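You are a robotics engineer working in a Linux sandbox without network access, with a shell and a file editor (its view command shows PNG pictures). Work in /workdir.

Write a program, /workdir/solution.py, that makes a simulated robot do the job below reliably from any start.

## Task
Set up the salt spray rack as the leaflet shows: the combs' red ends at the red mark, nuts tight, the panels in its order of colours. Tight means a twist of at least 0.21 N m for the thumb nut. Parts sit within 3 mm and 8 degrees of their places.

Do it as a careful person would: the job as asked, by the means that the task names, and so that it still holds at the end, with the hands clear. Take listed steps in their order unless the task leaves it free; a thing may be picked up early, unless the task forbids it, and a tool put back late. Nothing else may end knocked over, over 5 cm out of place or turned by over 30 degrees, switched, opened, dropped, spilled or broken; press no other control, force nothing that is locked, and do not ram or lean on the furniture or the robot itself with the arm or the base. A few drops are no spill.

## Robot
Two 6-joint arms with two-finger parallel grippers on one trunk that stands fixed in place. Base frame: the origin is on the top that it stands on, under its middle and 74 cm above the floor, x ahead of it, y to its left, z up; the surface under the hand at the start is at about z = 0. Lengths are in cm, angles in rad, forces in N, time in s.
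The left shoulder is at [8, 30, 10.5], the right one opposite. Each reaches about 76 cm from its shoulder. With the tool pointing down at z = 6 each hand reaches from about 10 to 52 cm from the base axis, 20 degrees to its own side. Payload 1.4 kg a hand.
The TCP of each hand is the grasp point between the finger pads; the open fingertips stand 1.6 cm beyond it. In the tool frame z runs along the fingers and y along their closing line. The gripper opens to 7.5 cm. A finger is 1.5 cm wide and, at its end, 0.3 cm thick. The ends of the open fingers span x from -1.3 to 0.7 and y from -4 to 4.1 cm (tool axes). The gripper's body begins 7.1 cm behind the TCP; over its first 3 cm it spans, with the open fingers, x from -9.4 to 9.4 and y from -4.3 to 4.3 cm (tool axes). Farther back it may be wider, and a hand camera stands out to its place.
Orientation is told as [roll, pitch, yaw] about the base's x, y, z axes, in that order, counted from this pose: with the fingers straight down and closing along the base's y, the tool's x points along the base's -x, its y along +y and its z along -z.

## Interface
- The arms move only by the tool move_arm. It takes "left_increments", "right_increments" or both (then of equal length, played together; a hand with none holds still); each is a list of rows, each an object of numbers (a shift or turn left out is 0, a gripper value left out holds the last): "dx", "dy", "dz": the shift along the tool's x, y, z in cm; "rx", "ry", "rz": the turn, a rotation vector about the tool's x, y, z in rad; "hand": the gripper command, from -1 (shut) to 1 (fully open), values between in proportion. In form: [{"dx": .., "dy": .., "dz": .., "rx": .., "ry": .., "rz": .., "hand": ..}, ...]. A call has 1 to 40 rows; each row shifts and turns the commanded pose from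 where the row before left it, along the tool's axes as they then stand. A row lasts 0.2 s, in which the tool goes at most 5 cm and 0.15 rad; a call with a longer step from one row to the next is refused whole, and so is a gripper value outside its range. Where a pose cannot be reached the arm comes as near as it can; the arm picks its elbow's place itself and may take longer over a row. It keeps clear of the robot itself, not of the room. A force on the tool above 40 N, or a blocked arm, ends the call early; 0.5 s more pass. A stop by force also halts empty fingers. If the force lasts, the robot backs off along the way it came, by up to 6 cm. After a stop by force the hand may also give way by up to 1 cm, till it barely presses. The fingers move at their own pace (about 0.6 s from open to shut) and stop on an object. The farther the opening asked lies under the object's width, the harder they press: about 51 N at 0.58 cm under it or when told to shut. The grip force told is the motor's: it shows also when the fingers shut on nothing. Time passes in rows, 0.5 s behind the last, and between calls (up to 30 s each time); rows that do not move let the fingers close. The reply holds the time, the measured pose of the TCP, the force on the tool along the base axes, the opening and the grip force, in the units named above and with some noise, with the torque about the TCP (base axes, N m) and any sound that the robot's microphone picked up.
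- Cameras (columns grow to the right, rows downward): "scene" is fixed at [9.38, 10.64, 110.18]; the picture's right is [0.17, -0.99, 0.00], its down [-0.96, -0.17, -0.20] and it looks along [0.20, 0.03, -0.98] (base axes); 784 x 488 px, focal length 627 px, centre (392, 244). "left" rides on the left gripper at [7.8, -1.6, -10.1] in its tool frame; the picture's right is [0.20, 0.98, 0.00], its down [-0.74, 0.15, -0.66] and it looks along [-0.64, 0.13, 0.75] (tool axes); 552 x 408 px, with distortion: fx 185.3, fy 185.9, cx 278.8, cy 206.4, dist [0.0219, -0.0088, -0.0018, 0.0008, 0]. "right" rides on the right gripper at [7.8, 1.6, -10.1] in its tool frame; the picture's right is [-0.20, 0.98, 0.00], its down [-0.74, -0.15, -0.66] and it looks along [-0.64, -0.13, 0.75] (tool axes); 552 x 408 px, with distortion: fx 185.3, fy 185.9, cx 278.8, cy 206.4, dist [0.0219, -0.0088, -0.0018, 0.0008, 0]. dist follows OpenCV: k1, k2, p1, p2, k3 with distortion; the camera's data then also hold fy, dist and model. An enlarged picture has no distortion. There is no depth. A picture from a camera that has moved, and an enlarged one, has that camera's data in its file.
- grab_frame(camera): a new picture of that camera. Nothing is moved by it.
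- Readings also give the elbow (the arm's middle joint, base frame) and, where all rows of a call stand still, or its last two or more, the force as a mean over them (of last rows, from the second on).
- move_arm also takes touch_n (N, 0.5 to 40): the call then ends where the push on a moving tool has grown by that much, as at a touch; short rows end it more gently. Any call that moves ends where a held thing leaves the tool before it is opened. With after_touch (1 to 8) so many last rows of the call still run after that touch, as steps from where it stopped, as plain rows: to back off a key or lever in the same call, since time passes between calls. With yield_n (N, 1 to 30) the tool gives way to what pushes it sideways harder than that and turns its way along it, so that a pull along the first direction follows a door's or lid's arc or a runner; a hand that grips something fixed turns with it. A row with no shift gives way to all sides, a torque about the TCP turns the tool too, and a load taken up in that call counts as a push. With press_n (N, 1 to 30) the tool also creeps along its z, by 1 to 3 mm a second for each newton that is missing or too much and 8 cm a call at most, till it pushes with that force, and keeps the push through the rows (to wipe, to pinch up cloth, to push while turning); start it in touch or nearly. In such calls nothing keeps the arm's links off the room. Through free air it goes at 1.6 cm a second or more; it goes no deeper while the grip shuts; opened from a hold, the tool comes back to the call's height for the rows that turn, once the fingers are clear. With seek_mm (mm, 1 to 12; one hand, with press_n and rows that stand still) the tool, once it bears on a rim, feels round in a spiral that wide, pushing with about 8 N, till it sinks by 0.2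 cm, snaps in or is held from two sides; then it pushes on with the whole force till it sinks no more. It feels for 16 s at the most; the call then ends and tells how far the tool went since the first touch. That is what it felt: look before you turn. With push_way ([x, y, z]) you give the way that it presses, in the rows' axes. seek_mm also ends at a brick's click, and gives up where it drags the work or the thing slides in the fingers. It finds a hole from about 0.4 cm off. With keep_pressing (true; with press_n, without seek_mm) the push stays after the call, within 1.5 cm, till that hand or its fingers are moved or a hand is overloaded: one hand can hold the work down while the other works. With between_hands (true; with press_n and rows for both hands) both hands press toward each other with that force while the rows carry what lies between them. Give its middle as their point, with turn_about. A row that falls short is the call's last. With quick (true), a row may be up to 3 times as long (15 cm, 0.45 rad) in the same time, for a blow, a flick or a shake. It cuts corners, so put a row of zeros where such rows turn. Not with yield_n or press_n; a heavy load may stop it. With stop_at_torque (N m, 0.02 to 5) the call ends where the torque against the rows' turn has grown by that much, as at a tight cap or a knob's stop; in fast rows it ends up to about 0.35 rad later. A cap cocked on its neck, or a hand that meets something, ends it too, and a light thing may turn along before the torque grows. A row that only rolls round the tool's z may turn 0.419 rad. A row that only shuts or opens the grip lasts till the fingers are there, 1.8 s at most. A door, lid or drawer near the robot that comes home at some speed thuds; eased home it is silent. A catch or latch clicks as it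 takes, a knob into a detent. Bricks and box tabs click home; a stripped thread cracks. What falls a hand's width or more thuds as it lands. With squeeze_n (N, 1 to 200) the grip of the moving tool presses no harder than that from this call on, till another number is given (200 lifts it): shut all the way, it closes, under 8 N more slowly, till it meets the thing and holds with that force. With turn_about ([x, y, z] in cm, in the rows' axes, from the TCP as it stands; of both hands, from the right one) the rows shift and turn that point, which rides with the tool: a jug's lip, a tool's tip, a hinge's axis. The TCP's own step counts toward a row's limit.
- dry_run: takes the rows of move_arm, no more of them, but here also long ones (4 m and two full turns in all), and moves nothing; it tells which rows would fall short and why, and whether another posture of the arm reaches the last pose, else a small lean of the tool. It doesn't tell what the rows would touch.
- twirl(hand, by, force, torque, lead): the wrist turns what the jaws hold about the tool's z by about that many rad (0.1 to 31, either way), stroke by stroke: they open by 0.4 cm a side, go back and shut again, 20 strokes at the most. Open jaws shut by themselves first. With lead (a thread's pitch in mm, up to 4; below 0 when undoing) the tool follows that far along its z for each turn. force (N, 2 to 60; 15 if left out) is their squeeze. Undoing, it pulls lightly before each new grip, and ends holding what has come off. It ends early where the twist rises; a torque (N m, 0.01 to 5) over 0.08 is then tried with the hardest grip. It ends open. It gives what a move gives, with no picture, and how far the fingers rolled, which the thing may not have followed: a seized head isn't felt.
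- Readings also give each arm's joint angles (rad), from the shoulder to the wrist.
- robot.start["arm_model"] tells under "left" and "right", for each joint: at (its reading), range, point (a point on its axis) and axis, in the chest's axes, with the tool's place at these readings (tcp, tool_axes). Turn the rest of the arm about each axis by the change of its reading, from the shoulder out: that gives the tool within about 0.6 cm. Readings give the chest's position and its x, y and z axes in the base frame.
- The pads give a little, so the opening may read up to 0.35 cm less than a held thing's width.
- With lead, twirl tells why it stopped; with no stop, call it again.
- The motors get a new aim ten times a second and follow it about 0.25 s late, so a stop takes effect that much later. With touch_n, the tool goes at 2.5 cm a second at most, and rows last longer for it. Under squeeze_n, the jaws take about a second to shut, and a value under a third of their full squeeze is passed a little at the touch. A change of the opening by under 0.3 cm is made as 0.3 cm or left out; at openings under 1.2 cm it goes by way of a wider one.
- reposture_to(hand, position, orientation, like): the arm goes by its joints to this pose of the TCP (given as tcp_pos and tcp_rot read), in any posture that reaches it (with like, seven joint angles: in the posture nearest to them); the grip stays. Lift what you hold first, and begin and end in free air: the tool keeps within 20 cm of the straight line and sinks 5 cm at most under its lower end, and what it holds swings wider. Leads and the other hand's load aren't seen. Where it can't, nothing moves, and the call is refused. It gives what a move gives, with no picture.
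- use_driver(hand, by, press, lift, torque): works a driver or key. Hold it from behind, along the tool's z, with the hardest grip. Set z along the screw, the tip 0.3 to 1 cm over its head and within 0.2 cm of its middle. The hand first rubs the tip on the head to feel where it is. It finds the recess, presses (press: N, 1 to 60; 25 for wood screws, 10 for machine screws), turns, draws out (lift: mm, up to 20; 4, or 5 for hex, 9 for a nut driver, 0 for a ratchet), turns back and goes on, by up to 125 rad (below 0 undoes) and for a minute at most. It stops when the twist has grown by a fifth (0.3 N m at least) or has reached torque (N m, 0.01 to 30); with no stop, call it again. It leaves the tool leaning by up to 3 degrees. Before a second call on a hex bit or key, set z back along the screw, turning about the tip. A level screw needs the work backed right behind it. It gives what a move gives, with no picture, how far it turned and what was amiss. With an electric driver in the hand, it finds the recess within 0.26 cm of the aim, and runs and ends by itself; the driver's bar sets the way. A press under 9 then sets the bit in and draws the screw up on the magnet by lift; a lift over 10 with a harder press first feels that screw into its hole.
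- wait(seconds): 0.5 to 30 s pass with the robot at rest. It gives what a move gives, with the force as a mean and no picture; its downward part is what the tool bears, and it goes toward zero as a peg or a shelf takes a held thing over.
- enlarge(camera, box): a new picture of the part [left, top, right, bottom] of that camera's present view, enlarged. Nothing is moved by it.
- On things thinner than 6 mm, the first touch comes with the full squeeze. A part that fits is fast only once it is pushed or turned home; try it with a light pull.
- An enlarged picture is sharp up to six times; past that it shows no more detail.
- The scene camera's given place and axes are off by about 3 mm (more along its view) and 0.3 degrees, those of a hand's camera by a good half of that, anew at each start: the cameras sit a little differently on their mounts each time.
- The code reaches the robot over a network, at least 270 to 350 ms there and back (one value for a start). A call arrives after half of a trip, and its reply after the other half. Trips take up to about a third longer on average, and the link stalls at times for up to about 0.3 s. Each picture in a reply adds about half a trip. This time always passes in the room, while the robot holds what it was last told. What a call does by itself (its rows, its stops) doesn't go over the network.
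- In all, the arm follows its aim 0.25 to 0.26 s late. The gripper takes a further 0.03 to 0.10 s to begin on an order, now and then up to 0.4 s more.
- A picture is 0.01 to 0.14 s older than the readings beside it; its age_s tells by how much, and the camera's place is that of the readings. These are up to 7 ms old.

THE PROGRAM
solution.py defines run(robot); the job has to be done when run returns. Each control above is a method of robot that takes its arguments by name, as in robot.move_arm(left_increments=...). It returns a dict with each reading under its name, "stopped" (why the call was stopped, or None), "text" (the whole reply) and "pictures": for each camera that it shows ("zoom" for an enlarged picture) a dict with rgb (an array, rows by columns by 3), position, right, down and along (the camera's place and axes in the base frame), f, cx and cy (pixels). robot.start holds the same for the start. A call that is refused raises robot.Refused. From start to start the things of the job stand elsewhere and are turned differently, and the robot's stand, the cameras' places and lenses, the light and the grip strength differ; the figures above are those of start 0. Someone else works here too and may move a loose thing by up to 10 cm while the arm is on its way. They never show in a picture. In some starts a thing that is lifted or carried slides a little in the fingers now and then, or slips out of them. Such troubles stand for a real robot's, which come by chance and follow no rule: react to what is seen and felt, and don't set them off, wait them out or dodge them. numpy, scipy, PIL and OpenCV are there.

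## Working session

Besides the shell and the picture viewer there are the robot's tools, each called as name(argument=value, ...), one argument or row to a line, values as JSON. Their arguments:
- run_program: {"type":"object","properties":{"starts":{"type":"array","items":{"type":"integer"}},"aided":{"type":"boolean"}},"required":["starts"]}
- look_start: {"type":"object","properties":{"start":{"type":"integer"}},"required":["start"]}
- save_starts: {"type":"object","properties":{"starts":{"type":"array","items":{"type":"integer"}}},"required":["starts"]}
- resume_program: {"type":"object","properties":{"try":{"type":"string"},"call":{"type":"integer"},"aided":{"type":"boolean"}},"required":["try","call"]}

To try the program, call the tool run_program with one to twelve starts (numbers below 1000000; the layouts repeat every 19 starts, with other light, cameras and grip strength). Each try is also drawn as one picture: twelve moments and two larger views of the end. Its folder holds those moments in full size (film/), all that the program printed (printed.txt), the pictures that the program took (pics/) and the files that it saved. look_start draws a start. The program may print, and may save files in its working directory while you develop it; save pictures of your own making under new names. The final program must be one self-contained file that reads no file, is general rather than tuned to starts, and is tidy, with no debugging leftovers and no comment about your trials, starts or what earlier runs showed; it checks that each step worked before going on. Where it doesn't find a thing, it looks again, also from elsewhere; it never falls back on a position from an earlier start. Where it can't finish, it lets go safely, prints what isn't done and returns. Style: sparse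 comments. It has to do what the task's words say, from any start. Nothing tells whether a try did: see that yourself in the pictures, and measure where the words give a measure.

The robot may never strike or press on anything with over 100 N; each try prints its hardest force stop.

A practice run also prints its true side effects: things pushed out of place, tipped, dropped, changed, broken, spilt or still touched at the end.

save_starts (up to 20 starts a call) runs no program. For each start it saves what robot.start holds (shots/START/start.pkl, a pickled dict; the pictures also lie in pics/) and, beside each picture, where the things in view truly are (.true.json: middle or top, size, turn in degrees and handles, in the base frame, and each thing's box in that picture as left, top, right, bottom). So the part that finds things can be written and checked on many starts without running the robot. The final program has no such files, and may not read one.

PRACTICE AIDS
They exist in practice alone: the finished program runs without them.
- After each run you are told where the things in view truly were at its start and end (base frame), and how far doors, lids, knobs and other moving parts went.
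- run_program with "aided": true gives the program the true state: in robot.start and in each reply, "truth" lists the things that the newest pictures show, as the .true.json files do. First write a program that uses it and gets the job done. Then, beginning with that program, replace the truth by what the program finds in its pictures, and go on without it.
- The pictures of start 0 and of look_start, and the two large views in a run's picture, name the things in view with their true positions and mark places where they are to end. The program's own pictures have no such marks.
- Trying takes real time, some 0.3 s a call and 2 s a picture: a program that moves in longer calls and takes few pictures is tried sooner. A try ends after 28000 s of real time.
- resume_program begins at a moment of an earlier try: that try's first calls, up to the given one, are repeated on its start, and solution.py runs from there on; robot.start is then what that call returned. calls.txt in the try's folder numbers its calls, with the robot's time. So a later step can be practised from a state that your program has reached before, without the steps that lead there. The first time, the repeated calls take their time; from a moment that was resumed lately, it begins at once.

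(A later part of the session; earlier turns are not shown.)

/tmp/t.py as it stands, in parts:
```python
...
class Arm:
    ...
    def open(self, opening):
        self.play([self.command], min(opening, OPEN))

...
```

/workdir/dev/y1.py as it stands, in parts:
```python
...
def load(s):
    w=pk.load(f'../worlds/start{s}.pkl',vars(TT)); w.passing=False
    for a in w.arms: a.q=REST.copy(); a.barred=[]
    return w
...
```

```bash
cd /workdir; cat src/p7_job.py
```

```text
# ---------------------------------------------------------------- the job

COLOURS = {"red": (0.6, 0, -1.1), "blue": (-0.3, 0.38, -1.0), "green": (-0.55, -0.3, -0.75),
           "gold": (0.1, -0.45, -0.7), "silver": (-0.1, -0.02, -0.7), "black": (-0.05, -0.03, -1.35)}

THREAD, PITCH, TIGHT = 0.7, 0.125, 0.35
NUT_GRIP, NUT_OPENING, NUT_STEP = 2.45, 3.7, 0.13
SUNK = {CYLINDER: 0.33, FUNNEL: 0.3, NUT: 0.35}


def name_colours(tints):
    """Gives six tints one name each, or None if that is in doubt."""
    if tints[:, 3].min() < 40:
        return None
    cost = (((tints[:, None, :3] / tints[:, None, 3:] - np.array(list(COLOURS.values()))) * [1, 1, 0.5]) ** 2).sum(2)
    orders = np.array(list(itertools.permutations(range(6))))
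    totals = cost[np.arange(6), orders].sum(1)
    best, second = np.argsort(totals)[:2]
    return [list(COLOURS)[i] for i in orders[best]] if totals[second] - totals[best] > 0.06 else None


def around(point, radius):
    return point + box(-radius, radius, -radius, radius, -0.5 * radius, 0.5 * radius)


def moved(shape, A, B):
    corners = np.vstack(shape.corners)
    return norm(apply(A, corners) - apply(B, corners), axis=1).max()


class Job:
    def __init__(self, robot):
        self.robot, self.world = robot, World(robot)
        self.arms, self.base = self.world.arms, self.world.base
        self.placed, self.order, self.turning = {}, None, None

    # ------------------------------------------------------------ moving

    def travel(self, arm, q):
        for _ in range(4):
            arm.resync()
            room = Room(self.world, arm)
            try:
                arm.follow(room.paced(room.route(arm.q, q)))
            except Barred:
                continue
            if np.abs(arm.q - q).max() < 2.5 * DEG:
                return
        raise Trouble(f"the {arm.name} arm does not get there")

    def glide(self, arm, poses, step=0.8, learn=False):
        """Moves the tool along straight lines through some poses."""
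        arm.resync()
        rows, last = [], arm.true_tool()
        for pose in poses:
            d = untwist(inv(last) @ pose)
            count = int(max(norm(d[:3]), 12 * norm(d[3:])) / step) + 1
            rows += [blend(last, pose, t) for t in np.arange(1, count + 1) / count]
            last = pose
        Q, room = arm.reach(np.array(rows))
        if room[-1] < -0.03:
            raise Trouble(f"out of reach of the {arm.name} arm")
        arm.follow(np.clip(Q, LOW, HIGH), learn)

    def stand_off(self, arm, pose, distances):
        """Goes to the first of the poses at these distances that is in reach and clear."""
        Q, room = arm.reach(np.array([pose(d) for d in distances]))
        clear = Room(self.world, arm).clearance(Q, 1.0)
        good = np.flatnonzero((room > 0.01) & (clear >= clear[-1] - 0.05))
        if not len(good):
            raise Trouble(f"out of reach of the {arm.name} arm")
        self.travel(arm, Q[good[0]])
        return distances[good[0]]

    def park(self, arm):
        if np.abs(arm.q - REST).max() > 0.06:
            self.travel(arm, REST)

    # ------------------------------------------------------------ looking

    def look(self, camera, points=None, things=None, handled=None):
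        picture = self.world.shoot(camera, points)
        seen = self.world.review(picture, things, handled)
        if things is None:
            if not self.world.surveyed:
                self.world.measure_table(picture)
            self.world.search_all(picture)
        return seen

    def viewpoint(self, point):
        """An empty arm and joint angles from which its camera sees a point well."""
        options = []
        for arm in self.arms:
            if not arm.held:
                Q = RNG.uniform([-1.7, -0.9, -0.8, -1.3, -0.7, -1.8], [1.7, 0.9, 1.0, -0.15, 0.7, 1.8], (8000, 6))
                T = arm.true_tool(Q)
                Y = apply(inv(T @ arm.camera.local), point[None])[:, 0]
                U, rise = arm.camera.lens.pixels(Y), unit((T @ arm.camera.local)[:, :3, 3] - point)[:, 2]
                good = (Y[:, 2] > 10) & (np.abs(U - [276, 105]) < [150, 60]).all(1) & (T[:, 2, 3] > 14)
                cost = np.abs(norm(Y, axis=1) - 24) + 15 * np.abs(rise - 0.8) + RNG.uniform(0, 12, len(Q))
                best = np.flatnonzero(good)[np.argsort(cost[good])[:30]]
                if len(best):
                    options += [(cost[i], arm, Q[i]) for i in best[Room(self.world, arm).clearance(Q[best]) > 3]]
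        for _, arm, q in sorted(options, key=first):
            pose = arm.true_tool(q) @ arm.camera.local
            if not self.world.cover(arm.camera, pose=pose).hides(apply(inv(pose), point[None] + 3 * UP))[0]:
                return arm, q
        return min(options, key=first)[1:] if options else None

    def look_at(self, point, radius):
        choice = self.viewpoint(point)
        if choice is None:
            return self.look(self.world.cameras["scene"], around(point, 2 * radius))
        arm, q = choice
        if not self.world.other(arm).held:
            self.park(self.world.other(arm))
        if not arm.held:
            arm.open(OPEN)
        self.travel(arm, q)
        seen = self.look(arm.camera)
        return {**seen, **{t: s for t, s in self.look(arm.camera, around(point, radius)).items() if s is not None}}

    def look_round(self, wanted, tries):
        """Looks from here and there, most of all where little has been seen, till these things are found."""
        world = self.world
        for _ in range(tries):
            unsure = [t for t in wanted if t.known and t.sightings < 2]
            if unsure:
                self.look_at(unsure[0].pose[:3, 3], 10)
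            elif all(t.known for t in wanted):
                return
            else:
                odds = world.interest ** 2 * world.over_table(world.cells)
                self.look_at(world.cells[RNG.choice(len(odds), p=odds / odds.sum())], 12)

    def survey(self):
        world, scene = self.world, self.world.cameras["scene"]
        for arm in self.arms:
            arm.resync()
            arm.follow([arm.q + [0, -0.15, -0.1, 0, 0, 0], REST])
        self.look(scene)
        for y in np.linspace(world.table[0] + 25, world.table[1] - 25, 3):
            self.look(scene, box(5, 58, y - 20, y + 20, 0, 5))
        for arm in self.arms:
            for swing in (-0.85, 0, 0.85):
                q = REST + [swing * arm.side, 0, 0, 0, 0, 0]
                if Room(world, arm).clearance(q)[0] > 2 and (swing <= 0 or abs(world.table[arm.side > 0]) > 60):
                    self.travel(arm, q)
                    self.look(arm.camera)
            self.park(arm)
        self.look_round(world.things, 14)
        world.surveyed = True

    def colour_order(self):
        """Reads the leaflet's row of panels from the red end, and names the panels."""
        world, panels = self.world, self.world.all(PANEL)
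        for _ in range(8):
            order, names = name_colours(world.leaflet.tints), name_colours(np.array([p.tints[0] for p in panels]))
            if order and names:
                for panel, name in zip(panels, names):
                    panel.colour = name
                self.order = [panels[names.index(colour)] for colour in order]
                return
            self.look_round([world.leaflet, world.block], 10)
            thing, point = (world.block, 6 * UP) if order else (world.leaflet, LEAFLET.patches[3][0])
            if thing.known:
                self.look_at(apply(thing.pose, point[None])[0], 10)
        raise Trouble("the colours cannot be told")

    # ------------------------------------------------------------ taking

    def grasp(self, thing, way):
        world, arm, handling = self.world, way.arm, HANDLING[thing.shape]
        approach, planned = handling.twins[way.twin] @ handling.approaches[way.family], thing.pose

        def goal(back):
            return thing.pose @ approach @ shift(z=-back)

        def check(seen):
            if True not in seen and thing.known and not isinstance(thing.parent, Arm):
                world.doubt(thing)
            if True not in seen or not thing.known or moved(thing.shape, planned, thing.pose) > 1.3:
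                raise Trouble(f"the {thing} is not where it was")

        def close_look():
            return self.look(arm.camera, around(goal(-1)[:3, 3], 3.5), [thing], thing.parent and thing).get(thing)

        def settle(back):
            return arm.settle(arm.reach(goal(back))[0], shift(z=0.8), np.array([0.12, 0.09, 0.12, 0.02, 0.03, 0.02]), 4)

        arm.open(way.opening)
        back = self.stand_off(arm, goal, (7, 5, BACK))
        check([self.look(arm.camera).get(thing), thing.known and close_look()])
        above = goal(BACK)
        try:
            tight = way.opening - handling.spans[way.family] < 1.5
            self.glide(arm, [goal(back - 0.7), goal(2.5 if tight else 1.5)], learn=True)
            check([close_look() is not False])
            if tight:
                settle(2.5)
            self.glide(arm, [goal(0)], 0.5)
            if settle(0) > 4:
                raise Trouble(f"the fingers do not get round the {thing}")
            if thing.shape is PANEL and thing.parent is None and abs(thing.pose[2, 2]) < 0.1:
                self.glide(arm, [shift(z=-0.45) @ arm.true_tool()], 0.2)  # the tips have to be on the table
            arm.shut(handling.squeeze)
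            if abs(arm.width + 0.1 - handling.widths[way.family]) > 0.45:
                raise Trouble(f"the fingers missed the {thing}")
        except Trouble:
            arm.open(way.opening)
            if (inv(above) @ arm.true_tool())[2, 3] > 0.5:
                self.glide(arm, [above])
            raise
        slip = untwist(inv(goal(0)) @ arm.true_tool()) * [1, 0, 1, 0, 1, 0]
        G, thing.last, thing.home = handling.grips[way.family], thing.pose, (thing.parent, thing.local)
        A = adjoint(G @ shift(z=0.8))
        world.put(thing, arm, inv(G @ twist(slip)), A @ spread([0.15, 0.03, 0.15], [1, 2, 1]) @ A.T)
        arm.held, arm.family = thing, way.family

    def find_again(self, arm, thing):
        """Seeks a part around its supposed place, with ever more leeway. None if the pictures cannot tell."""
        frame, seen = np.vstack([around(corner, 2) for corner in apply(thing.pose, np.vstack(thing.shape.corners))]), []
        for points in (frame, None):
            seen.append(self.world.observe(self.world.shoot(arm.camera, points), thing, LEEWAYS))
            if seen[-1]:
                return True
        return False if False in seen else None

    def check_hold(self, arm):
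        seen = self.find_again(arm, arm.held)
        if seen is False or not (seen or self.holds(arm)):
            raise Trouble(f"the {arm.held} is not seen in the hand")

    def pick(self, thing, way):
        self.park(self.world.other(way.arm))
        lift = lift_of(thing)
        self.grasp(thing, way)
        self.glide(way.arm, [shift(*lift) @ way.arm.true_tool()], 0.6)
        self.check_hold(way.arm)

    def let_go(self, arm, thing):
        """Opens as wide as there is room for, and draws back."""
        arm.held = None
        poses = arm.true_tool() @ shift(z=-np.array([0, 1, 2, BACK]))
        room, Q = Room(self.world, arm, without=thing), arm.reach(poses)[0]
        width = min(arm.width, HANDLING[thing.shape].widths.max()) + 0.1
        gaps = [gap for gap in (2.8, 2.0, 1.2) if room.clearance(Q, 1.0, width + gap).min() > 0.35]
        arm.open(width + max(gaps, default=LET_GO))
        self.glide(arm, poses[-1:])

    def hand_over(self, thing, pose, way):
        giver = thing.parent
        self.park(way.arm)
        self.travel(giver, giver.reach(pose)[0])
        self.check_hold(giver)
        self.world.passing = True
        try:
            self.grasp(thing, way)
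            self.let_go(giver, thing)
            self.check_hold(way.arm)
        finally:
            self.park(giver if way.arm.held else way.arm)
            self.world.passing = False

    # ------------------------------------------------------------ setting down

    def offset(self, thing, place):
        """A part's pose in its place's frame, turned to the nearest pose that looks the same."""
        M = inv(frame_of(place)) @ thing.pose
        if thing.shape.round:
            return M @ rz(-np.arctan2(M[1, 0] - M[0, 1], M[0, 0] + M[1, 1]))
        return max(M @ np.array(thing.shape.twins), key=np.trace)

    def heights(self, thing, place):
        """How far the corners of a part's underside are above where they belong."""
        return (apply(self.offset(thing, place), thing.shape.feet) - thing.shape.feet)[:, 2]

    def seated(self, thing, place, within=0.25):
        M = self.offset(thing, place)
        if thing.shape is FUNNEL:
            return norm((M @ shift(z=4))[:3, 3] - 4 * UP) < within + 0.25 and norm(untwist(M)[3:]) < 5 * DEG
        return (norm(M[:2, 3]) < within + (0 if thing.shape is PANEL else 0.15) and norm(untwist(M)[3:]) < 6 * DEG
                and abs(self.heights(thing, place).max()) < within + 0.3 * (M[2, 3] < 0))

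    def inside(self, thing, place):
        """Whether a part's underside has passed the rim of its seat."""
        heights = self.heights(thing, place)
        return heights.max() < place.depth - SUNK.get(thing.shape, 0.17) or heights.min() < 0.05

    def watch(self, arm, thing, place, width=1.0):
        """Close looks at a part and its seat."""
        things = [place.parent, *self.world.children(place.parent), *([thing] if thing.parent is arm else [])]
        F = frame_of(place) @ shift(z=place.depth)
        spots = {COMB: [(-11, 0, 1, 5), (11, 0, 1, 5)], PANEL: [(0, 0, 1.5, 5)], FUNNEL: [(0, 0, 1.5, 5)]}
        frames = [around(apply(F, np.array([s[:3]]))[0], width * s[3]) for s in spots.get(thing.shape, [(0, 0, 0, 4.5)])]
        if thing.shape is CYLINDER:
            frames = [np.vstack([*frames, apply(thing.pose, circle(2.2, 10.5))])]
        if thing.shape is COMB:
            self.look(self.world.cameras["scene"], np.vstack(frames), things)
        seen = [self.look(arm.camera, frame, things, thing) for frame in frames]
        return any(s.get(thing) for s in seen)

    def steer(self, arm, thing, place, goal, looks):
        """Corrects the arm, and looks again while that takes much, till the part in hand is at its goal."""
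        tolerance = HANDLING[thing.shape].tolerance
        for _ in range(max(looks, 1)):
            if looks and not self.watch(arm, thing, place):
                self.check_hold(arm)
            if looks and self.inside(thing, place) and norm(self.offset(thing, place)[:2, 3]) < 0.25:
                return
            frame = inv(goal()) @ frame_of(place) @ shift(z=(inv(frame_of(place)) @ goal() @ thing.local)[2, 3])
            error = np.abs(untwist(inv(arm.true_tool() @ frame) @ goal() @ frame) / tolerance).max()
            arm.settle(arm.reach(goal())[0], frame, 0.8 * tolerance)
            if error < 2.5:
< truncated lines 317-406 >
...loosen(thing, self.world.slack(thing, 0.3))
            arm.travel += 0.1
            self.watch(arm, thing, place)
            if self.seated(thing, place, 0.6 if thing.shape is BAR else 0.25):
                return True
            if further:
                self.glide(arm, [across @ goal(max(self.offset(thing, place)[2, 3] - 1.2, -further))], 0.3)
        return False

    def line_up(self, arm, panel, slot, goal):
        """Slides a panel along its slot, just off the bottom, and lets it down so that it lands in the middle."""
        def lowered(depth):
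            return arm.q + arm.lowering(arm.q, panel.local[None, :3, 3], depth)

        self.watch(arm, panel, slot)
        level = max(self.offset(panel, slot)[2, 3] + 0.1, 0.35)
        if level > 1.8:
            return False
        for attempt in range(5):
            _, side, height = self.offset(panel, slot)[:3, 3]
            landing = (inv(frame_of(slot)) @ arm.true_tool(lowered(height)) @ panel.local)[1, 3]
            if abs(landing) < 0.07 + 0.02 * attempt:
                break
            aim = shift(*frame_of(slot)[:3, 1] * (side - landing)) @ goal(level)
            arm.settle(arm.reach(aim)[0], panel.local, np.array([0.2, 0.05, 0.15, DEG, 2 * DEG, 2 * DEG]), 5)
            self.watch(arm, panel, slot)
        while (height := self.offset(panel, slot)[2, 3]) > -0.05:
            arm.follow([lowered(min(height + 0.2, 0.45))], learn=False)
            if self.offset(panel, slot)[2, 3] > height - 0.2:
                break
        return True

    def insert(self, thing, place, twin):
        arm = thing.parent
        goal = self.bring(arm, thing, place, twin)
        try:
            self.enter(arm, thing, place, goal)
        except Trouble:
            self.draw_out(arm, thing, place, 1.2)
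            raise
        self.leave(arm, thing, place)

    def draw_out(self, arm, thing, place, clear):
        rise = place.depth + clear - self.offset(thing, place)[2, 3]
        self.glide(arm, [shift(*frame_of(place)[:3, 2] * rise) @ arm.true_tool()], 0.4)

    def leave(self, arm, thing, place):
        world = self.world
        arm.relax()
        world.attach(thing, place.parent)
        if thing.shape is PANEL:
            lean = 2.8 * DEG * (place.parent is self.base)  # it leans on by the play of its slot
            pose = place.pose @ shift(-lean, self.offset(thing, place)[1, 3]) @ ry(lean)
            world.put(thing, place.parent, pose, spread([0.05, 0.08, 0.04], [0.3, 0.7, 0.4]))
        else:
            fall = 0.06 + abs(self.offset(thing, place)[2, 3]) * (thing.shape is not NUT)
            world.loosen(thing, spread([0.06, 0.06, fall], {COMB: 0.2, FUNNEL: 3}.get(thing.shape, 2)))
        thing.home = (place.parent, thing.local)
        if thing.shape is NUT:
            arm.held, self.turning = None, (arm, thing)
            return
        self.let_go(arm, thing)
        if not self.watch(arm, thing, place) and not self.find_again(arm, thing):
            world.forget(thing)
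            raise Trouble(f"the {thing} is not seen in its place")

    # ------------------------------------------------------------ nuts

    def sweep(self, arm, nut, place):
        """The turns about the stud, in clockwise order, through which the hand is clear down to the last stroke."""
        angles = np.arange(0, 2 * np.pi, NUT_STEP)
        Q, room = arm.reach(frame_of(place) @ shift(z=NUT_GRIP - THREAD) @ rz(angles) @ DOWN)
        clear = Room(self.world, arm, without=nut, partner=REST).clearance(Q, 1.0, NUT_OPENING)
        order = np.argsort(-Q[:, 5])
        good = ((room > 0.04) & (clear > 0.02))[order]
        runs = [run for run in np.split(np.arange(len(order)), np.flatnonzero(np.diff(good)) + 1) if good[run[0]]]
        return angles[order[max(runs, key=len)]] if runs else []

    def twist_on(self, arm, Q, friction):
        """One stroke, in small steps wherever the nut resists; returns the twist and how far it turned."""
        start, rest, twists, easy = arm.q, list(Q[1:]), [0.0], True
        while rest and np.mean(twists[-2:]) < TIGHT:
            try:
                arm.follow(rest if easy else rest[:1], learn=False, **(dict(stop_at_torque=0.15) if easy else {}))
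                rest = [] if easy else rest[1:]
            except Stopped:
                if arm.width < 2 or not easy:
                    raise
                rest = [q for q in rest[1:] if q[5] < arm.q[5] - 0.5 * NUT_STEP]
            twists.append(arm.torque[2] - friction)
            easy = not easy and max(twists[-2:]) < 0.07
        return np.mean(twists[-2:]), start[5] - arm.q[5]

    def free_nut(self):
        if self.turning:
            self.let_go(*self.turning)
            self.turning = None

    def tighten(self, nut, place):
        def grips(angles, lower=0.0):
            return frame_of(place) @ shift(z=self.offset(nut, place)[2, 3] + NUT_GRIP - lower) @ rz(angles) @ DOWN

        def near(arm):
            return self.turning == (arm, nut)

        arm, angles = max(((a, self.sweep(a, nut, place)) for a in self.arms), key=lambda s: len(s[1]) + 15 * near(s[0]) * (len(s[1]) > 6))
        if len(angles) < 4:
            raise Trouble("there is no room to turn the nut")
        if not near(arm) or np.abs(arm.reach(grips(angles))[0] - arm.q).max(1).min() > 0.15:
            self.free_nut()
        arm.open(NUT_OPENING)
        if not self.turning:
            self.park(self.world.other(arm))
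            self.stand_off(arm, lambda back: grips(angles[-1], -back), (BACK, 2.0))
            self.look(arm.camera)
            self.watch(arm, nut, place)
            self.glide(arm, [grips(angles[-1])], 0.5)
        total, frictions, self.turning = 0.0, [0.12], (arm, nut)
        for stroke in itertools.count():
            arm.resync()
            Q = arm.reach(grips(angles, -0.1))[0]
            arm.follow(Q[max(np.abs(Q - arm.q).max(1).argmin(), 1)::-1], learn=False)
            frictions.append(-arm.torque[2])
            if stroke % 3 == 0:
                self.world.loosen(nut, spread([0.02, 0.02, 0.1], 0.3))
                self.watch(arm, nut, place)
            arm.settle(arm.reach(grips(angles[0]))[0], shift(z=1.3), np.array([0.15, 0.2, 0.15, 0.03, 0.03, 0.1]), 4)
            arm.shut(200)
            if abs(arm.width - 2.7) > 0.3:
                raise Trouble("the fingers missed the nut")
            caught = self.offset(nut, place)[2, 3] < -0.3 and total < 45
            twist, turned = self.twist_on(arm, arm.reach(grips(angles, 0 if caught else 0.15))[0], max(np.median(frictions), 0.1))
            total += turned
            nut.local = shift(z=-min(turned * PITCH / (2 * np.pi), max(self.offset(nut, place)[2, 3] + THREAD, 0))) @ nut.local
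            arm.relax(NUT_OPENING)
            if twist >= TIGHT or total > 70:
                break
        self.free_nut()
        self.world.loosen(nut, spread([0.02, 0.02, 0.15], 0.3))
        self.watch(arm, nut, place)
        if twist < TIGHT or self.offset(nut, place)[2, 3] > 0.3 - THREAD:
            raise Trouble("the nut is not tight on its bar")

    # ------------------------------------------------------------ the steps

    def sits(self, thing, place, grace=0.0):
        if not thing.known or isinstance(thing.parent, Arm):
            return False
        if thing.shape is NUT:
            return norm(self.offset(thing, place)[:2, 3]) < 0.4 and -1 < self.offset(thing, place)[2, 3] < 0.4
        return self.seated(thing, place, grace + (0.2 if thing.shape is PANEL else 0.3))

    def advance(self, parts, place, chance):
        """Makes the next move that brings one of some equal parts nearer to a place."""
        self.free_nut()
        self.look_round([self.base], 10)
        if not any(t.known for t in parts):
            self.look_round(parts, 10)
        if not self.base.known or not any(t.known for t in parts):
            raise Trouble(f"the base or a {parts[0]} is not found")
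        thing, plan = next_move(self.world, parts, place, list(self.placed), chance)
        if not plan:
            if not isinstance(thing.parent, Arm) and not self.look_at(thing.pose[:3, 3], 8).get(thing) and thing.known:
                self.world.forget(thing)
            raise Trouble(f"no way to bring the {thing} to its place")
        self.carry_out(thing, plan)

    def carry_out(self, thing, plan):
        _, way, (where, how) = plan
        if not isinstance(thing.parent, Arm):
            self.pick(thing, way)
        elif isinstance(how, Way):
            self.hand_over(thing, where, how)
        elif where.parent:
            self.insert(thing, where, how)
        else:
            self.set_down(thing, where, how)

    def put_aside(self):
        for arm in self.arms:
            if arm.held and (plan := Planner(self.world, arm.held, 0.5).aside(arm.held.last[:3, 3])):
                self.carry_out(arm.held, plan)

    def deliver(self, parts, place):
        troubles = 0
        for move in range(30):
            try:
                for thing in parts:
                    if self.sits(thing, place):
                        if thing.shape is NUT:
                            self.tighten(thing, place)
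                        self.placed[thing] = place
                        return
                if troubles > 2:
                    troubles = 0
                    self.put_aside()
                self.advance(parts, place, 0.2 + 0.3 * max(move - 1, 0))
            except Trouble as trouble:
                print("trying anew:", trouble)
                self.recover()
                troubles = troubles + 1 if any(arm.held for arm in self.arms) else 0
        raise Trouble(f"a {parts[0]} could not be put in its place")

    def recover(self):
        """Finds out what the hands still hold, and looks for what is lost."""
        for _ in range(3):
            try:
                self.free_nut()
                for arm in self.arms:
                    thing = arm.held
                    if thing and thing.parent is not arm:
                        self.let_go(arm, thing)
                    elif thing and not self.holds(arm):
                        print(f"the {thing} has left the hand")
                        self.seek_fallen(arm, thing)
                if not all(t.known for t in self.world.things):
                    self.look(self.world.cameras["scene"])
                    self.look_round([t for t in self.world.things if t.last is not None], 3)
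                return
            except Trouble as trouble:
                print("trying anew:", trouble)

    def seek_fallen(self, arm, thing):
        """Looks first in the slot or socket that the part came from, then on the table."""
        world, fell, (parent, local) = self.world, thing.pose, thing.home
        arm.held = None
        if isinstance(parent, Thing) and parent.known and norm((parent.pose @ local - fell)[:3, 3]) < 9:
            world.put(thing, parent, local, spread(0.1, 1.5))
            if self.find_again(arm, thing):
                return
        world.put(thing, None, fell, spread(1, 1))
        world.forget(thing)
        self.look(arm.camera)

    def holds(self, arm):
        arm.play([arm.command])
        return arm.width > max(HANDLING[arm.held.shape].widths[arm.family] - 0.6, 0.04)

    def fit_all(self, shape):
        for pose in SEATS[shape]:
            if not any(np.allclose(p.pose, pose) for p in self.placed.values()):
                self.deliver([t for t in self.world.all(shape) if t not in self.placed], Place(self.base, pose, HANDLING[shape].depth))

    def fit_panels(self):
        """Fills the slots from the far end, but leaves for later a panel that is hard to get at."""
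        while waiting := [(p, Slot(self.world, x)) for p, x in zip(self.order, SLOTS) if p not in self.placed]:
            options = []
            for panel, slot in waiting[::-1]:
                plan = panel.known and self.base.known and Planner(self.world, panel, 0.2).plan(slot)
                options.append((plan[0] * (panel.parent is self.world.block) if plan else np.inf, panel, slot))
                if options[-1][0] < 6:
                    break
            _, panel, slot = min(options, key=first)
            self.deliver([panel], slot)

    def overview(self):
        """Swings the arms aside and takes a close look at the panels from above."""
        world, middle = self.world, self.base.pose[:3, 3]
        for arm in self.arms:
            Q = REST + np.outer([0, 0.85, 1.3], np.eye(6)[0] * arm.side)
            away = np.minimum(norm(arm.tool(Q)[:, :2, 3] - middle[:2], axis=1), 36) * (Room(world, arm).clearance(Q) > 2)
            self.travel(arm, Q[away.argmax()])
        for panel in world.children(self.base):
            world.loosen(panel, spread([0, 0.1, 0], 0) * (panel.shape is PANEL))
        self.look(world.cameras["scene"], apply(self.base.pose, box(-16, 16, -8.5, 3, 0, 11)), [self.base, *world.children(self.base)])

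    def inspect(self):
        """Looks at the rack from here and there, and strikes off the parts that do not sit well."""
        self.look_round([self.base], 10)
        for x in (-6, 6):
            self.look_at(apply(self.base.pose, np.array([[x, -1, 5]]))[0], 12)
        self.overview()
        for thing, place in list(self.placed.items()):
            if thing.shape in (PANEL, FUNNEL) and not self.sits(thing, place, 0.02):
                print(f"the {thing} does not sit well")
                del self.placed[thing]

    def missing(self):
        return [t for t in self.world.things if t.shape in HANDLING and not (t in self.placed and self.sits(t, self.placed[t], 0.1))]

    def persist(self, step):
        for _ in range(3):
            try:
                return step()
            except Trouble as trouble:
                print("trying anew:", trouble)
                self.recover()

    def work(self):
        if not self.world.surveyed:
            self.persist(self.survey)
        if not self.order:
            self.persist(self.colour_order)
        if not self.order:
            raise Trouble("the order of the panels is not known")
        for shape in (COMB, BAR, NUT):
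            self.fit_all(shape)
        for shapes in ((), (CYLINDER, FUNNEL)):
            for _ in range(5):
                self.fit_panels()
                for shape in shapes:
                    self.fit_all(shape)
                count = len(self.placed)
                self.persist(self.inspect)
                if len(self.placed) == count:
                    break

    def stand_down(self):
        self.put_aside()
        for arm in self.arms:
            self.park(arm)


def run(robot):
    job = Job(robot)
    try:
        job.work()
    except (Trouble, robot.Refused, np.linalg.LinAlgError) as trouble:
        print("giving up:", trouble)
    job.persist(job.stand_down)
    print("not done: " + ", ".join(map(str, job.missing())) if job.missing() else "the rack is set up")
```

```bash
cd /workdir; ls shots | tr '\n' ' '; ls shots/3 shots/3/pics; python - <<'E'
import json,glob
for s in sorted(glob.glob('shots/*'),key=lambda p:int(p.split('/')[1])):
    f=glob.glob(s+'/pics/*scene*.true.json')
    if not f: continue
    d=json.load(open(f[0]))
    L=d if isinstance(d,list) else d.get('things',d)
    out=[]
    for t in (L if isinstance(L,list) else L.values()):
        if 'nut' in str(t.get('name','')): out.append((t.get('middle') or t.get('top'),t.get('size')))
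    print(s,out)
E
sed -n 315,408p src/p7_job.py
```

```text
0 1 10 11 12 13 14 15 16 17 18 2 3 4 5 6 7 8 9 shots/3:
pics
start.pkl

shots/3/pics:
000_left.json
000_left.png
000_left.true.json
000_right.json
000_right.png
000_right.true.json
000_scene.json
000_scene.png
000_scene.true.json
shots/0 [(None, [2.8, 2.8, 1.6])]
shots/1 [(None, [2.8, 2.8, 1.6])]
shots/2 [(None, [2.8, 2.8, 1.6])]
shots/3 [(None, [2.8, 2.8, 1.6])]
shots/4 [(None, [2.8, 2.8, 1.6])]
shots/5 [(None, [2.8, 2.8, 1.6]), (None, [2.8, 2.8, 1.6])]
shots/6 [(None, [2.8, 2.8, 1.6])]
shots/7 [(None, [2.8, 2.8, 1.6])]
shots/8 [(None, [2.8, 2.8, 1.6])]
shots/9 [(None, [2.8, 2.8, 1.6]), (None, [2.8, 2.8, 1.6])]
shots/10 [(None, [2.8, 2.8, 1.6])]
shots/11 [(None, [2.8, 2.8, 1.6])]
shots/12 [(None, [2.8, 2.8, 1.6]), (None, [2.8, 2.8, 1.6])]
shots/13 [(None, [2.8, 2.8, 1.6])]
shots/14 [(None, [2.8, 2.8, 1.6])]
shots/15 [(None, [2.8, 2.8, 1.6]), (None, [2.8, 2.8, 1.6])]
shots/16 [(None, [2.8, 2.8, 1.6])]
shots/17 [(None, [2.8, 2.8, 1.6])]
shots/18 [(None, [2.8, 2.8, 1.6])]
            arm.settle(arm.reach(goal())[0], frame, 0.8 * tolerance)
            if error < 2.5:
                return

    def bring(self, arm, thing, place, twin):
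        """Carries a part to just above its seat; returns the tool's pose for any height of the part."""
        def goal(height):
            return frame_of(place) @ shift(z=height) @ twin @ inv(thing.local)

        self.park(self.world.other(arm))
        planned = frame_of(place)
        above = self.stand_off(arm, goal, place.depth + np.array([4, 2.5, 1.2]))
        seen = self.look(arm.camera)
        if not seen.get(thing):
            self.check_hold(arm)
        if place.parent:
            if not place.parent.known or seen.get(place.parent) is False or moved(thing.shape, planned, frame_of(place)) > 1.3:
                raise Trouble(f"the {place.parent} is not where it was")
            if any(self.sits(t, place) for t in self.world.all(thing.shape)):
                raise Trouble(f"the place of the {thing} is taken")
            self.watch(arm, thing, place, 1 if thing.shape is COMB else 1.8)
        self.glide(arm, [goal(above - 0.5), goal(place.depth + 0.55)], 0.6, learn=True)
        return goal

    def set_down(self, thing, place, twin):
        arm, world = thing.parent, self.world
        self.glide(arm, [self.bring(arm, thing, place, twin)(-0.15)], 0.3)
        pose = shift(z=-place.pose[2, 3]) @ place.pose @ twin
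        pose[:2, 3] = thing.pose[:2, 3]
        world.put(thing, None, pose, world.on_table(thing.shape, pose, 0.3, 2))
        arm.relax()
        self.let_go(arm, thing)
        self.look(arm.camera)

    def enter(self, arm, thing, place, goal):
        """Feels for the seat's mouth, aims anew by where the part is seen to touch, and pushes it home."""
        aim, yaw, drifts, pushes = np.zeros(2), 0.0, [], []

        def hover():
            F = frame_of(place)
            q = arm.reach(F @ shift(*aim) @ rz(yaw) @ inv(F) @ goal(place.depth))[0]
            return arm.true_tool(q - arm.lowering(q, apply(thing.local, thing.shape.feet), 0.3))

        for attempt in range(7 if thing.shape is COMB else 12):
            self.steer(arm, thing, place, hover, 4 * (attempt % 4 == 0 or attempt - 1 in pushes))
            start, aimed = arm.q, aim + ((thing.pose - hover() @ thing.local)[:3, 3] @ frame_of(place)[:3, :2])
            if not self.inside(thing, place):
                drop = self.offset(thing, place)[2, 3] - place.depth + 0.45 + SUNK.get(thing.shape, 0.17)
                arm.follow([start + arm.lowering(start, apply(thing.local, thing.shape.feet).mean(0)[None], drop)], learn=False)
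            if thing.shape is COMB and not self.inside(thing, place):
                arm.wiggle(2 * DEG)
            if self.inside(thing, place):
                if self.push_home(arm, thing, place, goal):
                    return
                pushes.append(attempt)
                if len(pushes) > 3:
                    break
            drifts.append(self.touching(arm, thing, place) - aimed)
            scatter = RNG.normal(size=3) * min(0.015 * attempt + 0.03 * len(pushes), 0.1)
            aim, yaw = np.clip(-np.mean(drifts[-3:], 0), -0.4, 0.4) + scatter[:2], scatter[2] / 15
            if attempt in pushes:
                self.draw_out(arm, thing, place, 0.5)
            else:
                arm.follow([start], learn=False)
        raise Trouble(f"the {thing} does not go into its place")

    def touching(self, arm, thing, place):
        """Where a part rests on its seat's rim. The camera judges distance worst, but the height is known."""
        before = self.world.snapshot()
        self.world.loosen(thing, spread(0.1, 0.3))
        self.watch(arm, thing, place)
        sight = unit((thing.pose - arm.camera.pose)[:3, 3]) @ frame_of(place)[:3, :3]
        high = self.heights(thing, place).mean() - place.depth
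        high = np.clip(high, -0.2, 0.2) * (high > -0.5)
        miss = self.offset(thing, place)[:2, 3] - sight[:2] * high / min(sight[2], -0.6)
        self.world.restore(before)
        return miss

    def push_home(self, arm, thing, place, goal):
        """Goes down step by step as long as the part follows; True if it ends in its seat."""
        slides = thing.shape is PANEL
        across = shift(*frame_of(place)[:3, :2] @ (np.clip(self.offset(thing, place)[:2, 3], -0.1, 0.1) * [1, not slides]))
        lowest = 0.4 if slides else -0.3
        for step in itertools.count(0.9, 0.4):
            height = self.offset(thing, place)[2, 3]
            self.glide(arm, [across @ goal(max(height - step, lowest))], 0.3)
            if height - step < lowest or self.offset(thing, place)[2, 3] > height - 0.25:
                break
        if slides:
            return self.line_up(arm, thing, place, lambda height: across @ goal(height))
        for further in (0.7, 0):
            self.world.loosen(thing, self.world.slack(thing, 0.3))
            arm.travel += 0.1
            self.watch(arm, thing, place)
```

```bash
cd /workdir; python - <<'E'
import json,glob
d=json.load(open('shots/3/pics/000_scene.true.json'))
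print(json.dumps(d)[:3000])
for s in sorted(glob.glob('shots/*'),key=lambda p:int(p.split('/')[1])):
    seen={}
    for f in glob.glob(s+'/pics/*.true.json'):
        d=json.load(open(f))
        L=d if isinstance(d,list) else d.get('things',d)
        for t in (L if isinstance(L,list) else L.values()):
            if 'nut' in str(t.get('name','')): seen[t['name']]={k:v for k,v in t.items() if k not in ('box','name','size')}
    print(s,seen)
E
ls runs | tail -15; cat dev/y18.py
```

```text
{"time_s": 0.0, "things": [{"name": "rack base", "centre": [25.4, 9.4, 2.5], "size": [32.4, 17.0, 4.9], "yaw": -96.0, "tilt": 0, "foot_top_z": [0.0, 4.9], "box": [320, 187, 442, 316]}, {"name": "slotted comb", "centre": [41.9, 30.3, 1.6], "size": [30.0, 1.2, 3.2], "yaw": -95.0, "tilt": 0, "foot_top_z": [0.0, 3.2], "box": [171, 262, 253, 338]}, {"name": "clamp bar", "centre": [20.9, -12.8, 0.5], "size": [2.0, 7.2, 1.0], "yaw": -50.0, "tilt": 0, "foot_top_z": [0.0, 1.0], "box": [422, 192, 455, 203]}, {"name": "slotted comb", "centre": [47.2, -6.1, 1.6], "size": [30.0, 1.2, 3.2], "yaw": -93.0, "tilt": 0, "foot_top_z": [0.0, 3.2], "box": [289, 123, 373, 198]}, {"name": "clamp bar", "centre": [7.8, -17.2, 0.5], "size": [2.0, 7.2, 1.0], "yaw": -115.0, "tilt": 0, "foot_top_z": [0.0, 1.0], "box": [486, 199, 512, 228]}, {"name": "silver test panel", "centre": [21.1, 42.8, 5.6], "size": [0.2, 7.0, 10.0], "yaw": -107.0, "tilt": 2, "foot_top_z": [0.6, 10.6], "box": [244, 360, 275, 411]}, {"name": "red test panel", "centre": [24.6, 54.3, 5.6], "size": [0.2, 7.0, 10.0], "yaw": -107.0, "tilt": 2, "foot_top_z": [0.6, 10.6], "box": [178, 402, 213, 453]}, {"name": "gold test panel", "centre": [18.7, 35.2, 5.6], "size": [0.2, 7.0, 10.0], "yaw": -107.0, "tilt": 2, "foot_top_z": [0.6, 10.6], "box": [285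, 334, 313, 385]}, {"name": "blue test panel", "centre": [23.4, 50.5, 5.6], "size": [0.2, 7.0, 10.0], "yaw": -107.0, "tilt": 2, "foot_top_z": [0.6, 10.6], "box": [201, 387, 235, 438]}, {"name": "black test panel", "centre": [20.0, 39.3, 5.6], "size": [0.2, 7.0, 10.0], "yaw": -107.0, "tilt": 2, "foot_top_z": [0.6, 10.6], "box": [262, 349, 294, 398]}, {"name": "green test panel", "centre": [22.2, 46.7, 5.6], "size": [0.2, 7.0, 10.0], "yaw": -107.0, "tilt": 2, "foot_top_z": [0.6, 10.6], "box": [223, 373, 255, 424]}, {"name": "fog cylinder", "centre": [55.1, -20.7, 5.0], "size": [4.4, 4.4, 10.0], "yaw": 89.0, "tilt": 0, "foot_top_z": [0.0, 10.0], "box": [334, 78, 352, 119]}, {"name": "fog funnel", "centre": [22.7, -39.8, 3.9], "size": [5.8, 5.8, 7.8], "yaw": 139.0, "tilt": 0, "foot_top_z": [0.0, 7.8], "box": [486, 92, 511, 126]}, {"name": "fog cylinder", "centre": [36.3, -21.1, 5.0], "size": [4.4, 4.4, 10.0], "yaw": -58.0, "tilt": 0, "foot_top_z": [0.0, 10.0], "box": [396, 111, 414, 152]}, {"name": "fog funnel", "centre": [42.2, -39.1, 3.9], "size": [5.8, 5.8, 7.8], "yaw": -168.0, "tilt": 0, "foot_top_z": [0.0, 7.8], "box": [417, 61, 441, 94]}, {"name": "thumb nut", "centre": [15.8, -24.7, 0.8], "size": [2.8, 2.8, 1.6], "yaw": 171.0, "tilt": 0, "foot_top_z": [0.0, 1.6], "box": [479, 167, 492, 179]}]}
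shots/0 {'thumb nut': {'centre': [23.7, -4.1, 0.8], 'yaw': -50.0, 'tilt': 0, 'foot_top_z': [0.0, 1.6]}}
shots/1 {'thumb nut': {'centre': [26.3, -33.8, 0.8], 'yaw': -25.0, 'tilt': 0, 'foot_top_z': [0.0, 1.6]}}
shots/2 {'thumb nut': {'centre': [1.4, 13.2, 0.8], 'yaw': 77.0, 'tilt': 0, 'foot_top_z': [0.0, 1.6]}}
shots/3 {'thumb nut': {'centre': [15.8, -24.7, 0.8], 'yaw': 171.0, 'tilt': 0, 'foot_top_z': [0.0, 1.6]}}
shots/4 {'thumb nut': {'centre': [13.8, -1.6, 0.8], 'yaw': 7.0, 'tilt': 0, 'foot_top_z': [0.0, 1.6]}}
shots/5 {'thumb nut': {'centre': [24.9, -2.9, 0.8], 'yaw': -23.0, 'tilt': 0, 'foot_top_z': [0.0, 1.6]}}
shots/6 {'thumb nut': {'centre': [24.6, -8.8, 0.8], 'yaw': 171.0, 'tilt': 0, 'foot_top_z': [0.0, 1.6]}}
shots/7 {'thumb nut': {'centre': [6.8, -48.8, 0.8], 'yaw': 27.0, 'tilt': 0, 'foot_top_z': [0.0, 1.6]}}
shots/8 {'thumb nut': {'centre': [33.7, -43.8, 0.8], 'yaw': -72.0, 'tilt': 0, 'foot_top_z': [0.0, 1.6]}}
shots/9 {'thumb nut': {'centre': [22.8, -7.2, 0.8], 'yaw': 32.0, 'tilt': 0, 'foot_top_z': [0.0, 1.6]}}
shots/10 {'thumb nut': {'centre': [17.2, -44.9, 0.8], 'yaw': -37.0, 'tilt': 0, 'foot_top_z': [0.0, 1.6]}}
shots/11 {'thumb nut': {'centre': [3.5, -50.5, 0.8], 'yaw': 148.0, 'tilt': 0, 'foot_top_z': [0.0, 1.6]}}
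shots/12 {'thumb nut': {'centre': [27.2, -12.6, 0.8], 'yaw': -88.0, 'tilt': 0, 'foot_top_z': [0.0, 1.6]}}
shots/13 {'thumb nut': {'centre': [9.8, -52.6, 0.8], 'yaw': 91.0, 'tilt': 0, 'foot_top_z': [0.0, 1.6]}}
shots/14 {'thumb nut': {'centre': [27.3, -8.6, 0.8], 'yaw': -144.0, 'tilt': 0, 'foot_top_z': [0.0, 1.6]}}
shots/15 {'thumb nut': {'centre': [18.7, -43.6, 0.8], 'yaw': 65.0, 'tilt': 0, 'foot_top_z': [0.0, 1.6]}}
shots/16 {'thumb nut': {'centre': [26.8, -44.0, 0.8], 'yaw': -38.0, 'tilt': 0, 'foot_top_z': [0.0, 1.6]}}
shots/17 {'thumb nut': {'centre': [16.1, -1.1, 0.8], 'yaw': -160.0, 'tilt': 0, 'foot_top_z': [0.0, 1.6]}}
shots/18 {'thumb nut': {'centre': [23.2, 0.4, 0.8], 'yaw': -62.0, 'tilt': 0, 'foot_top_z': [0.0, 1.6]}}
043_start36
044_start30
044_start33
044_start34
044_start37
044_start38
044_start39
044_start41
044_start44
044_start46
044_start48
044_start50
044_start51
045_start44
046_start44
import t13
from why import *
orig=next_move
def nm(w,parts,place,placed,c):
    t,plan=orig(w,parts,place,placed,c)
    if t.shape is NUT: print('   ',t.pose[:3,3],t.pose[2,2].round(1),plan and (round(plan[0],1),plan[1].arm.name,plan[1].family,frame_of(plan[2][0])[:3,3], HANDLING[NUT].grips[plan[1].family][:3,2]),getattr(t.parent,'name',None))
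    if t.shape is PANEL: raise SystemExit
    return t,plan
t13.next_move=nm
for i in range(4):
    try: t13.sim('../worlds/start3.pkl')
    except SystemExit: print()
```

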